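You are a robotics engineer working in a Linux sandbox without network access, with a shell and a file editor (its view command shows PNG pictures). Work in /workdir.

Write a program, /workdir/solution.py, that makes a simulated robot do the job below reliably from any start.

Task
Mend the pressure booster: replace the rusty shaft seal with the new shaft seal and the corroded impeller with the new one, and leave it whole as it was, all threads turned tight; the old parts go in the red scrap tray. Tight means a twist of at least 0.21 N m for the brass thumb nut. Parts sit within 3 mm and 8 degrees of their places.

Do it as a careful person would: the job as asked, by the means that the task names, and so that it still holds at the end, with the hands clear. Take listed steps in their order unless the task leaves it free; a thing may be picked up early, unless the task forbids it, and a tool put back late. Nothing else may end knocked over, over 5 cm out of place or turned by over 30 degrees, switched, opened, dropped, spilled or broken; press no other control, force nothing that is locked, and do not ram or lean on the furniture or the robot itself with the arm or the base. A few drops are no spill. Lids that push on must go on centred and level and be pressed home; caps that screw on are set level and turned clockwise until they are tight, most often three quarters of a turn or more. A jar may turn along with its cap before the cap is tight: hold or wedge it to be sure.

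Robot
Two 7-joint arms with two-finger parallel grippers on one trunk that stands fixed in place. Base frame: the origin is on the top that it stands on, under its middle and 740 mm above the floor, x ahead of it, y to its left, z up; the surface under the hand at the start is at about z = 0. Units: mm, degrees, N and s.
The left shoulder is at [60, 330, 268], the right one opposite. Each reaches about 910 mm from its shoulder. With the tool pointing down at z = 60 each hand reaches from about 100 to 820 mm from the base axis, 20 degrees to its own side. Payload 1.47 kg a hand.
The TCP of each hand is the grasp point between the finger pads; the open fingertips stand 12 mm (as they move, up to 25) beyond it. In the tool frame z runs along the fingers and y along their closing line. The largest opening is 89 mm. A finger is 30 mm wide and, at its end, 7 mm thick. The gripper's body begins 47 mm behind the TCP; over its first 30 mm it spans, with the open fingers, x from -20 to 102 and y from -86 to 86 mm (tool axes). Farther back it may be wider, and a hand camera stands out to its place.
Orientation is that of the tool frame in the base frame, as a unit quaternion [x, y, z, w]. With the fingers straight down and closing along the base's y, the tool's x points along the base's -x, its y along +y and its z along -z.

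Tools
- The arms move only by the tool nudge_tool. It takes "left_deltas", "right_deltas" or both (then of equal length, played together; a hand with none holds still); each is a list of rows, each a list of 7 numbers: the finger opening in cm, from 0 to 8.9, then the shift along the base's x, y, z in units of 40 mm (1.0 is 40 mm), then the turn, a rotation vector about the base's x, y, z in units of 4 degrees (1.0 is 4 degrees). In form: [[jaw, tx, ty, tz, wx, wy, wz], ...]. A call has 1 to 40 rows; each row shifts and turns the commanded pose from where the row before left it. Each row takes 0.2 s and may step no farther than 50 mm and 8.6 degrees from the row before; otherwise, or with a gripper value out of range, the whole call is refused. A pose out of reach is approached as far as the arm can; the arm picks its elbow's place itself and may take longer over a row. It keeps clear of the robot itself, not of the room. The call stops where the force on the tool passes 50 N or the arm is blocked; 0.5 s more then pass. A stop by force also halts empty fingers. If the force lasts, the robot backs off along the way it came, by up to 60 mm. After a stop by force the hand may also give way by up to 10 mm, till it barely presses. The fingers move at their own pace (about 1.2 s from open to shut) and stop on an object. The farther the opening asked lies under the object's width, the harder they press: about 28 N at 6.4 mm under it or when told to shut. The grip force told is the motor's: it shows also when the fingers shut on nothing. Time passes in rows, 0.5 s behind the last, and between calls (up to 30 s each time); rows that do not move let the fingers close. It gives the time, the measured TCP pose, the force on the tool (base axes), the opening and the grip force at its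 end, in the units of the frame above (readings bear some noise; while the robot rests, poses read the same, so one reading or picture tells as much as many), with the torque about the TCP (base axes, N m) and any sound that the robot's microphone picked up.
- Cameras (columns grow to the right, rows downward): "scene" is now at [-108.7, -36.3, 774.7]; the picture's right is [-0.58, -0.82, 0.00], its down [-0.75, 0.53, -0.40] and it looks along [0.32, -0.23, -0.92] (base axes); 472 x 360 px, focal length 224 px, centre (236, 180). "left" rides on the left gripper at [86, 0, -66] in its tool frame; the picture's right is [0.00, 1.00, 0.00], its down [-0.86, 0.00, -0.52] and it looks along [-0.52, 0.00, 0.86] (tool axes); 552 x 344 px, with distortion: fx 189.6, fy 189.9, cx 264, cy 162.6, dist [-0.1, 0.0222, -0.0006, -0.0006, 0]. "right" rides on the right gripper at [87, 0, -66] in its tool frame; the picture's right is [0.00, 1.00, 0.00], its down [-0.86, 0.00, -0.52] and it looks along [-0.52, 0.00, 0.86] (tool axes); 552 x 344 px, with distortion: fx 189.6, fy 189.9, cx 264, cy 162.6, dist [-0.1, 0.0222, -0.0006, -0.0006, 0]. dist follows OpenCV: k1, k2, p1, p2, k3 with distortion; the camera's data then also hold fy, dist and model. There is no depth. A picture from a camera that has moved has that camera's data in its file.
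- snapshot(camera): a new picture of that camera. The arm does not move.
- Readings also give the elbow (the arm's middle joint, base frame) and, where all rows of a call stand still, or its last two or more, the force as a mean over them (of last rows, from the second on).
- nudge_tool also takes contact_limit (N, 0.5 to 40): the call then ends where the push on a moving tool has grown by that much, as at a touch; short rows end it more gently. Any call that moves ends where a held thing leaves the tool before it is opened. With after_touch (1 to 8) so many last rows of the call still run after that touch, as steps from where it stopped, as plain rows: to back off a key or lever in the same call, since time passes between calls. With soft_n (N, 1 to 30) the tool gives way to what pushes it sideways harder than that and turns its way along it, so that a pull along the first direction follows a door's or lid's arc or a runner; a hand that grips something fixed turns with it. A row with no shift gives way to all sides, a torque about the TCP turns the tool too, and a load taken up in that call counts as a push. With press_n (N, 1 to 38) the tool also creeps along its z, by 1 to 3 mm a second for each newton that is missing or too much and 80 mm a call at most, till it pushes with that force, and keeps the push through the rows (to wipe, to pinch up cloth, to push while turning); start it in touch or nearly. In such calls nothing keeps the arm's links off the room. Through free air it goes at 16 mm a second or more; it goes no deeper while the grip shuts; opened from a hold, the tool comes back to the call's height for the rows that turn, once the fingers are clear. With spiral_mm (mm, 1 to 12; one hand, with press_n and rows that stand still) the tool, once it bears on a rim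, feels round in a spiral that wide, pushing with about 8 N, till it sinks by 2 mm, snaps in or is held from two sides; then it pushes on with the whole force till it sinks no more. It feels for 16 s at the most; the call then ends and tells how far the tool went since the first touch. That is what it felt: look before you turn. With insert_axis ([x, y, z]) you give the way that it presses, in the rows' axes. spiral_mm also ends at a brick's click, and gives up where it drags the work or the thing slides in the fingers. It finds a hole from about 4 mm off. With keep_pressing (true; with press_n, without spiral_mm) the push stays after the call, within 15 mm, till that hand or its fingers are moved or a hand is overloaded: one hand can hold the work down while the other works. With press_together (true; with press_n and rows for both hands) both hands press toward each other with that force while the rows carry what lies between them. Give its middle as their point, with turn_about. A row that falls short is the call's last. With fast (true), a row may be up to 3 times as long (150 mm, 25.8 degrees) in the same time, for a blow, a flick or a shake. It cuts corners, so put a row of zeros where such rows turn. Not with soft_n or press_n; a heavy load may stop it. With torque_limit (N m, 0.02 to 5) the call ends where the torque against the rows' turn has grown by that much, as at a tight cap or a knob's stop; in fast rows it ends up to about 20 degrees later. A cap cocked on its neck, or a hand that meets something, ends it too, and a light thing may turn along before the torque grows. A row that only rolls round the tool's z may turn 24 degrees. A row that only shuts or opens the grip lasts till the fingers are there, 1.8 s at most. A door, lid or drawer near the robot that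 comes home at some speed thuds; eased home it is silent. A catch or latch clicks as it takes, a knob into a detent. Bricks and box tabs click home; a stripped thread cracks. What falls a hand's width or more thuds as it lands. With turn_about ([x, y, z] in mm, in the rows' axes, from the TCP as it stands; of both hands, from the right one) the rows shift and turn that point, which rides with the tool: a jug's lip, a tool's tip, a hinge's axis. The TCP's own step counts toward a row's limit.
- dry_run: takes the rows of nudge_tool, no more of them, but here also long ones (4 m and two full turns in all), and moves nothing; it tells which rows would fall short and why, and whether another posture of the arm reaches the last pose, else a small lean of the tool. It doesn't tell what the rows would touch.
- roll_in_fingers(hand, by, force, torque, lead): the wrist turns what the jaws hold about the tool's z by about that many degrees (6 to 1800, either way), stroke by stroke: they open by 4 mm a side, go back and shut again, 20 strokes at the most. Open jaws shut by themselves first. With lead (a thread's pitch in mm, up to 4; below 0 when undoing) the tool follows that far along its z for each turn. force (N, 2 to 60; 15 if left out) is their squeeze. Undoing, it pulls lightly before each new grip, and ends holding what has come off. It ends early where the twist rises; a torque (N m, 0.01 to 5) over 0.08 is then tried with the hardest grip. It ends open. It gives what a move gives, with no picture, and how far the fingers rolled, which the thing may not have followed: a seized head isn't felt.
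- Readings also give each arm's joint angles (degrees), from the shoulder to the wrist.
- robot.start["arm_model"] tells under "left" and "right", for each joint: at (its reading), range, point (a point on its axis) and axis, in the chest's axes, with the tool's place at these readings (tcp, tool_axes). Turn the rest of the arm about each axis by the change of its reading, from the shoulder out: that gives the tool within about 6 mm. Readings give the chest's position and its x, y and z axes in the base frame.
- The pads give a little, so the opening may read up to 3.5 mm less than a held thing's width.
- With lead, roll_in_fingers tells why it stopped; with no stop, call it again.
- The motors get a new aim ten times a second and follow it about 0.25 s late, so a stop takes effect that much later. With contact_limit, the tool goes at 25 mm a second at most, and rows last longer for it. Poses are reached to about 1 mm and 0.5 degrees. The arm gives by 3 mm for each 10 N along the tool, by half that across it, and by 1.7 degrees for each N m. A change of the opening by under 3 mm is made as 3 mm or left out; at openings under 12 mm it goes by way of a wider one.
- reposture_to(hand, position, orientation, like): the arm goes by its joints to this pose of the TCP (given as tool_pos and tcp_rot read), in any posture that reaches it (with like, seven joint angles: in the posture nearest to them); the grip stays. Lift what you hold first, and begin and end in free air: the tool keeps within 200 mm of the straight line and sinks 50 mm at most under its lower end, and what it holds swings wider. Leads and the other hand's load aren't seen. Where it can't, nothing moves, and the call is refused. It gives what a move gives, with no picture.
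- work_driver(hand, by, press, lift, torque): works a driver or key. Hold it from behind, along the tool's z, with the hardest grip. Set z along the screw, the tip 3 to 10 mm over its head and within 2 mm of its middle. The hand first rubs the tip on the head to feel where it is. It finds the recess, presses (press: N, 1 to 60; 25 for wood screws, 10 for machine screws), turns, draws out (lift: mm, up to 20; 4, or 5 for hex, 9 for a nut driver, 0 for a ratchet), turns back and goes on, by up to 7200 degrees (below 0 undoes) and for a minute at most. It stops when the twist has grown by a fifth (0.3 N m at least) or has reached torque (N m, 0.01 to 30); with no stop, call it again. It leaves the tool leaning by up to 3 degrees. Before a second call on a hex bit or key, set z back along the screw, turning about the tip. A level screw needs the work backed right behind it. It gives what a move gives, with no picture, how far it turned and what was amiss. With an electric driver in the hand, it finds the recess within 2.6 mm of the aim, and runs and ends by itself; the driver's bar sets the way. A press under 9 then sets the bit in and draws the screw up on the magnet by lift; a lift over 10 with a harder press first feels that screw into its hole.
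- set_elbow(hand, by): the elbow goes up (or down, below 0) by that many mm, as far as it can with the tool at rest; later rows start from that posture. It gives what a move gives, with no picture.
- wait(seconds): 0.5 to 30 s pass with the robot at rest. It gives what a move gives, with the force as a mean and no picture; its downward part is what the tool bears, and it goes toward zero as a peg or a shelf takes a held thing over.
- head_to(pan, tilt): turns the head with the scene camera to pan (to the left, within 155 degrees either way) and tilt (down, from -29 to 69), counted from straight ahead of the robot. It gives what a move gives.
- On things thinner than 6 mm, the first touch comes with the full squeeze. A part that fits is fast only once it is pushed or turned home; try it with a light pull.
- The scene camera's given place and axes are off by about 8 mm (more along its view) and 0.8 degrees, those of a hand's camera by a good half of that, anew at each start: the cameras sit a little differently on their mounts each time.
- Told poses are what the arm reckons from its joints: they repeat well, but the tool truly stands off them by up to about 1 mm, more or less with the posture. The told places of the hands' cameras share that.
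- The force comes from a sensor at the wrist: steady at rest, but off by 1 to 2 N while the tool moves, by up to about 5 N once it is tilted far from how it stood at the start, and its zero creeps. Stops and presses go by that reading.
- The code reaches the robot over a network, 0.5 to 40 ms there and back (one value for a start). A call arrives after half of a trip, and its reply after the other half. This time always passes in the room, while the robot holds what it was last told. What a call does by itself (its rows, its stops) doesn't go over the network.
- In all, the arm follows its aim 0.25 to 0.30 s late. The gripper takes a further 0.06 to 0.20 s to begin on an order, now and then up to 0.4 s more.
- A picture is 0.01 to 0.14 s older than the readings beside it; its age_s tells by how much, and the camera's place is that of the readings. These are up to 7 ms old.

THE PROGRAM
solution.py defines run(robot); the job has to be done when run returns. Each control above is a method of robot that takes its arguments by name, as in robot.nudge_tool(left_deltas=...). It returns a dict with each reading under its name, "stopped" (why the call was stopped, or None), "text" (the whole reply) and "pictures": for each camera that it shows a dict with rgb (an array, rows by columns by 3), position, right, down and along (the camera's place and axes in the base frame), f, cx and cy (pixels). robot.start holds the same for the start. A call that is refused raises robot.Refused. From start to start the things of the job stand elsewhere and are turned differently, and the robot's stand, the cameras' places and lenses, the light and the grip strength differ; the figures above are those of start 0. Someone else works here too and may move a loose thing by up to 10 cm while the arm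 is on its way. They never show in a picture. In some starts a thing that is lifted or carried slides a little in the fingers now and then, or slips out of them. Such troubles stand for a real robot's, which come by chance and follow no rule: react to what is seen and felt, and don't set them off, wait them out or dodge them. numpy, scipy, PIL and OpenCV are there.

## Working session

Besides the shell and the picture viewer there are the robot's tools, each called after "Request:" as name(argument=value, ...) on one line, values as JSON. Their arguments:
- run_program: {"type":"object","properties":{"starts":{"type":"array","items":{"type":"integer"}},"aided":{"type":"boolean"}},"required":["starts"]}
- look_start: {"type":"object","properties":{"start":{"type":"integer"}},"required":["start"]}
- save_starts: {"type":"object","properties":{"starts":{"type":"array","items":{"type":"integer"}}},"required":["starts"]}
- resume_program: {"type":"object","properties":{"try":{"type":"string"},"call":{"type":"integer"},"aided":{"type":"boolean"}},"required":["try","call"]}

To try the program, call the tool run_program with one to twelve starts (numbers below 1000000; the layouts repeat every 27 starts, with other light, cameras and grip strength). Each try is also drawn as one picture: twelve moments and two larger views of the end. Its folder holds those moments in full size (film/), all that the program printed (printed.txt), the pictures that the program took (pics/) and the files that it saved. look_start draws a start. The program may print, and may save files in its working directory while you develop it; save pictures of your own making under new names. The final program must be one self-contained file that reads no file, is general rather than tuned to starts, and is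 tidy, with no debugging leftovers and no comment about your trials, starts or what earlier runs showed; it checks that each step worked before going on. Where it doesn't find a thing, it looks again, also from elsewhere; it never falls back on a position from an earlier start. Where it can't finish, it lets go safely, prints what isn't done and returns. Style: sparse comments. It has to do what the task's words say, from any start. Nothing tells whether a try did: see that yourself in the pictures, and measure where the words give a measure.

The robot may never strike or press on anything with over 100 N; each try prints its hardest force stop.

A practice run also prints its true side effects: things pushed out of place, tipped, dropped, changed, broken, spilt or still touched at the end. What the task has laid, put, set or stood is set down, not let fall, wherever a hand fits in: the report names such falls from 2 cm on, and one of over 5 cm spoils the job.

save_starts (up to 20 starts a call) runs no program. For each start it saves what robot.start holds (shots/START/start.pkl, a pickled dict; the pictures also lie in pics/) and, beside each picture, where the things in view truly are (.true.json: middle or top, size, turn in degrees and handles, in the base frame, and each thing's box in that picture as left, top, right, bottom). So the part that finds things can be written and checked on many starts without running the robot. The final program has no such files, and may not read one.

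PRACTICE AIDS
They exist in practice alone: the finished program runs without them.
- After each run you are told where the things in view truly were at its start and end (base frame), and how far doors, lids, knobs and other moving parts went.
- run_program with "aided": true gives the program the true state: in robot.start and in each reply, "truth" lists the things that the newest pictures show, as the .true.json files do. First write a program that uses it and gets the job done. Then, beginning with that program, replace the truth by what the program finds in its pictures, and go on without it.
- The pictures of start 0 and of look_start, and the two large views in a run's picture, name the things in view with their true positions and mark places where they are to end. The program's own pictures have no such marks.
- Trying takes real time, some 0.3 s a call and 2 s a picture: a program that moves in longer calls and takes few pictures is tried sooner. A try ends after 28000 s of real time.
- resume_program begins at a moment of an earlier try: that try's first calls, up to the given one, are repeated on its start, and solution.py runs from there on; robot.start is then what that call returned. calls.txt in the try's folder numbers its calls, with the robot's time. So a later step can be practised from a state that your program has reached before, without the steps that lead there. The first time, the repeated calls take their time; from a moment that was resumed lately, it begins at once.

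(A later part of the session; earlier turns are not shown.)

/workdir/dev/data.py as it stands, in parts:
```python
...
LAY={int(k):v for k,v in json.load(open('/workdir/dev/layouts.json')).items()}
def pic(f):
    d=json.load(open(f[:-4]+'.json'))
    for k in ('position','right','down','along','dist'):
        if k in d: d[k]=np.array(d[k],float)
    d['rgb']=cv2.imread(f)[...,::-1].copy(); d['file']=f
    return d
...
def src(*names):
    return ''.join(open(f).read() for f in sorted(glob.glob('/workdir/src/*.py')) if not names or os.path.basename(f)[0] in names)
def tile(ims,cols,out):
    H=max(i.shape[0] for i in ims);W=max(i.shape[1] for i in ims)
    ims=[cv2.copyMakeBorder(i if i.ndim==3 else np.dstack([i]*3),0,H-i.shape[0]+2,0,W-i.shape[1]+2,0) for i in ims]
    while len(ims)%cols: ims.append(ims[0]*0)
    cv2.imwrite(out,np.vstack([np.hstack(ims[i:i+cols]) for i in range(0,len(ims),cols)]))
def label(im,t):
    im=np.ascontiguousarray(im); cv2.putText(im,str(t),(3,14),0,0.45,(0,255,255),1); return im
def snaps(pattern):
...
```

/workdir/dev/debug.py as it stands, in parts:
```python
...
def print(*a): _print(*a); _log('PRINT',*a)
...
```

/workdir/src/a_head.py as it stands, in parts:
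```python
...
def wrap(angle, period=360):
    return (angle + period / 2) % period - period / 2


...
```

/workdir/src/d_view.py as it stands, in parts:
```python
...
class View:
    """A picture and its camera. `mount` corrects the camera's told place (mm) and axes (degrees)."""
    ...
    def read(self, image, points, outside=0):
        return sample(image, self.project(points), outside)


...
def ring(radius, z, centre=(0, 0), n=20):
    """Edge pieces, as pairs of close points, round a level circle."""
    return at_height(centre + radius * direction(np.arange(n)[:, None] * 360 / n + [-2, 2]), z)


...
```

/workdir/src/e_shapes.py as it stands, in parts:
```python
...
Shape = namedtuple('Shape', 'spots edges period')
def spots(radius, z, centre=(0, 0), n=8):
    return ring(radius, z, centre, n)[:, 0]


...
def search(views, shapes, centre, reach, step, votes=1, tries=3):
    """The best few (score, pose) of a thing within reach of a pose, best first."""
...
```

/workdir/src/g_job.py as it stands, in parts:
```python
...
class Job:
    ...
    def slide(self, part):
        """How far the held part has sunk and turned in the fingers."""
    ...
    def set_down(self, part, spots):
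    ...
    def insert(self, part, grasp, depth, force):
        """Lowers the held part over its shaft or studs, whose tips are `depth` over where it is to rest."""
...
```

View /workdir/runs/024_start71/film.png

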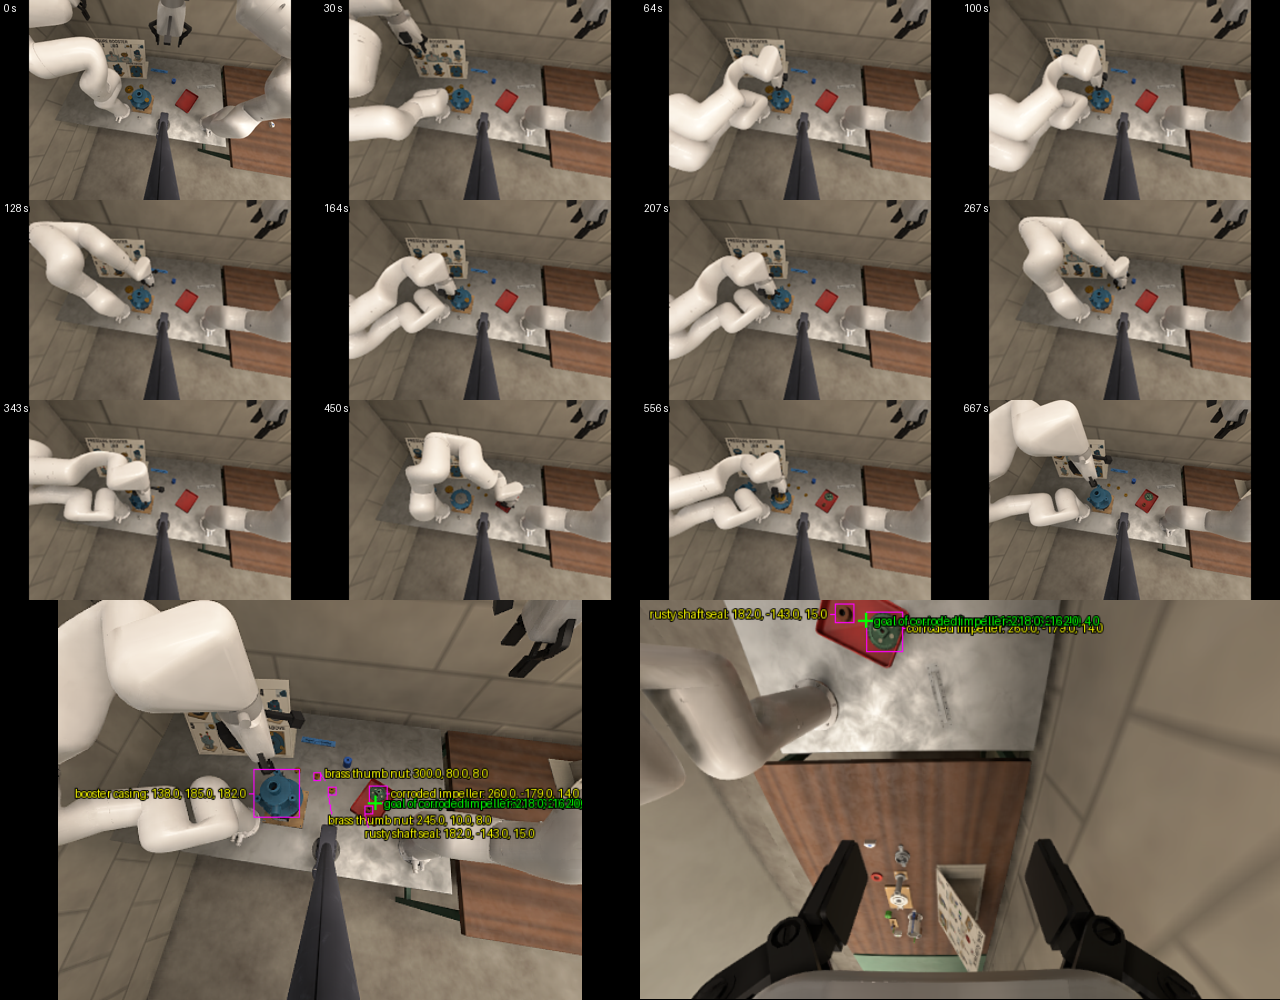

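```bash
cd /workdir
cat > dev/stats.py <<'EOF'
import sys,re,glob,collections,numpy as np
sc=collections.defaultdict(list); gr=[]; sl=collections.defaultdict(list)
for f in sorted(glob.glob('/workdir/runs/'+sys.argv[1]+'/log.txt')):
    L=open(f).read().split('\n'); hold=None
    for i,l in enumerate(L):
        m=re.match(r' +> see (.*?) (True|False)',l)
        if m and 'search 1 ' in L[i-1]:
            s=[float(x) for x in re.findall(r' (\d\.\d\d) \[',L[i-1])]+[0,0]; sc[m.group(1)].append(s[:2])
        m=re.match(r' +> approach casing True \((?:np.int64\()?(\d+)',l)
        if m: hold=int(m.group(1))
        if 'grip.move' in l and hold is not None: gr.append((hold%36,float(re.search(r'gap (\S+)',l).group(1)))); hold=None
        m=re.match(r' +> slide (.*?) (-?\d\S*) (\S+)',l)
        if m: sl[m.group(1)].append(float(m.group(2)))
for k,v in sc.items(): v=np.array(v); print(k,len(v),'best',np.sort(v[:,0])[:6],'second',np.sort(v[:,1])[-3:])
print(sorted(set(gr)))
for k,v in sl.items(): v=np.sort(v); print('slide',k,len(v),v[:3],np.median(v),v[-4:])
EOF
python3 dev/stats.py '024*'
cat > /tmp/a.py <<'EOF'
import sys; sys.path.insert(0,'/workdir/dev')
from data import *
exec(src(*'abcde'))
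TRAY = (Shape([('red', np.vstack([spots(45, 6), spots(70, 16, n=24), spots(90, 16, n=24)]))], ring(0, 0, n=1), 0), TRAY[1])
S=snaps('024*'); ims=[]
for s in S:
    if s['where']!='scrap.set_down.slide.look': continue
    t=[t for t in s['truth'] if 'scrap' in t['name']]
    lay=LAY[int(s['run'].split('start')[1])%27]
    v=View(pic(s['file']),np.array(s['mount']))
    tr=lay['tray']
    r=search([v],TRAY,np.r_[tr[0]+33,tr[1]-27,0,0],130,12)
    print(s['run'][9:],s['n'],'%.2f'%r[0][0],(r[0][1][:2]-tr[:2]).round(),wrap(r[0][1][3]-tr[-1]-90,180),end=' | ')
    ims.append(label(cv2.resize(cv2.imread(s['file']),None,fx=.5,fy=.5),s['run'][9:]))
tile(ims[:16],4,'v/a.png')
EOF
python3 /tmp/a.py
```

```text
corroded impeller 18 best [1.57 1.62 1.62 1.64 1.65 1.65] second [0.66 0.69 0.7 ]
new seal 11 best [1.73 1.75 1.77 1.8  1.82 1.87] second [1.37 1.42 1.5 ]
new impeller 7 best [1.62 1.77 1.79 1.8  1.86 1.87] second [0.66 0.74 0.76]
casing 6 best [1.81 1.84 1.84 1.85 1.86 1.88] second [1.05 1.11 1.15]
nut 9 best [1.82 1.87 1.9  1.91 1.91 1.92] second [1.86 1.9  1.93]
[(12, 38.4), (12, 38.7), (12, 38.8), (12, 39.1), (12, 39.2), (18, 38.0), (24, 38.5), (24, 38.7), (24, 39.3)]
slide nut 38 [-2.7 -2.2 -2.1] -0.7 [0.2 0.5 1.5 2.1]
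slide casing 16 [-1.9 -1.1 -1. ] -0.2 [1.1 2.1 3.4 4.1]
slide corroded impeller 24 [-2.2 -1.7 -1.2] 0.0 [0.8 1.1 1.3 4.7]
slide rusty seal 5 [-0.2  0.4  1.2] 1.2 [ 0.4  1.2  2.9 16.7]
slide new seal 9 [-2.4 -1.6 -1.3] -0.5 [-0.3 -0.3  0.5  1. ]
slide new impeller 7 [0.4 1.2 1.4] 1.6 [1.6 2.4 2.7 5. ]
59 148 1.95 [2. 2.] 0.0 | 59 167 1.97 [-1.  2.] 1.0 | 62 140 1.97 [-1. -1.] 0.0 | 62 158 1.94 [2. 2.] 0.0 | 64 138 1.98 [-1. -4.] 0.0 | 64 157 1.99 [ 2. -1.] 0.0 | 70 151 1.85 [-4. -1.] -1.0 | 70 175 1.81 [-4. -1.] -1.0 | 70 199 1.78 [-4. -1.] -2.0 | 70 224 1.83 [-4. -1.] 0.0 | 71 150 1.75 [ 2. -1.] 1.0 | 71 169 1.85 [2. 2.] 2.0 | 72 159 1.96 [-1. -1.] -1.0 | 72 184 1.97 [-1.  2.] 0.0 | 72 208 1.96 [-1.  2.] 0.0 | 72 233 1.97 [ 2. -1.] -1.0 | 77 150 1.91 [ 5. -1.] -1.0 | 77 169 1.95 [2. 2.] 1.0 | 
```

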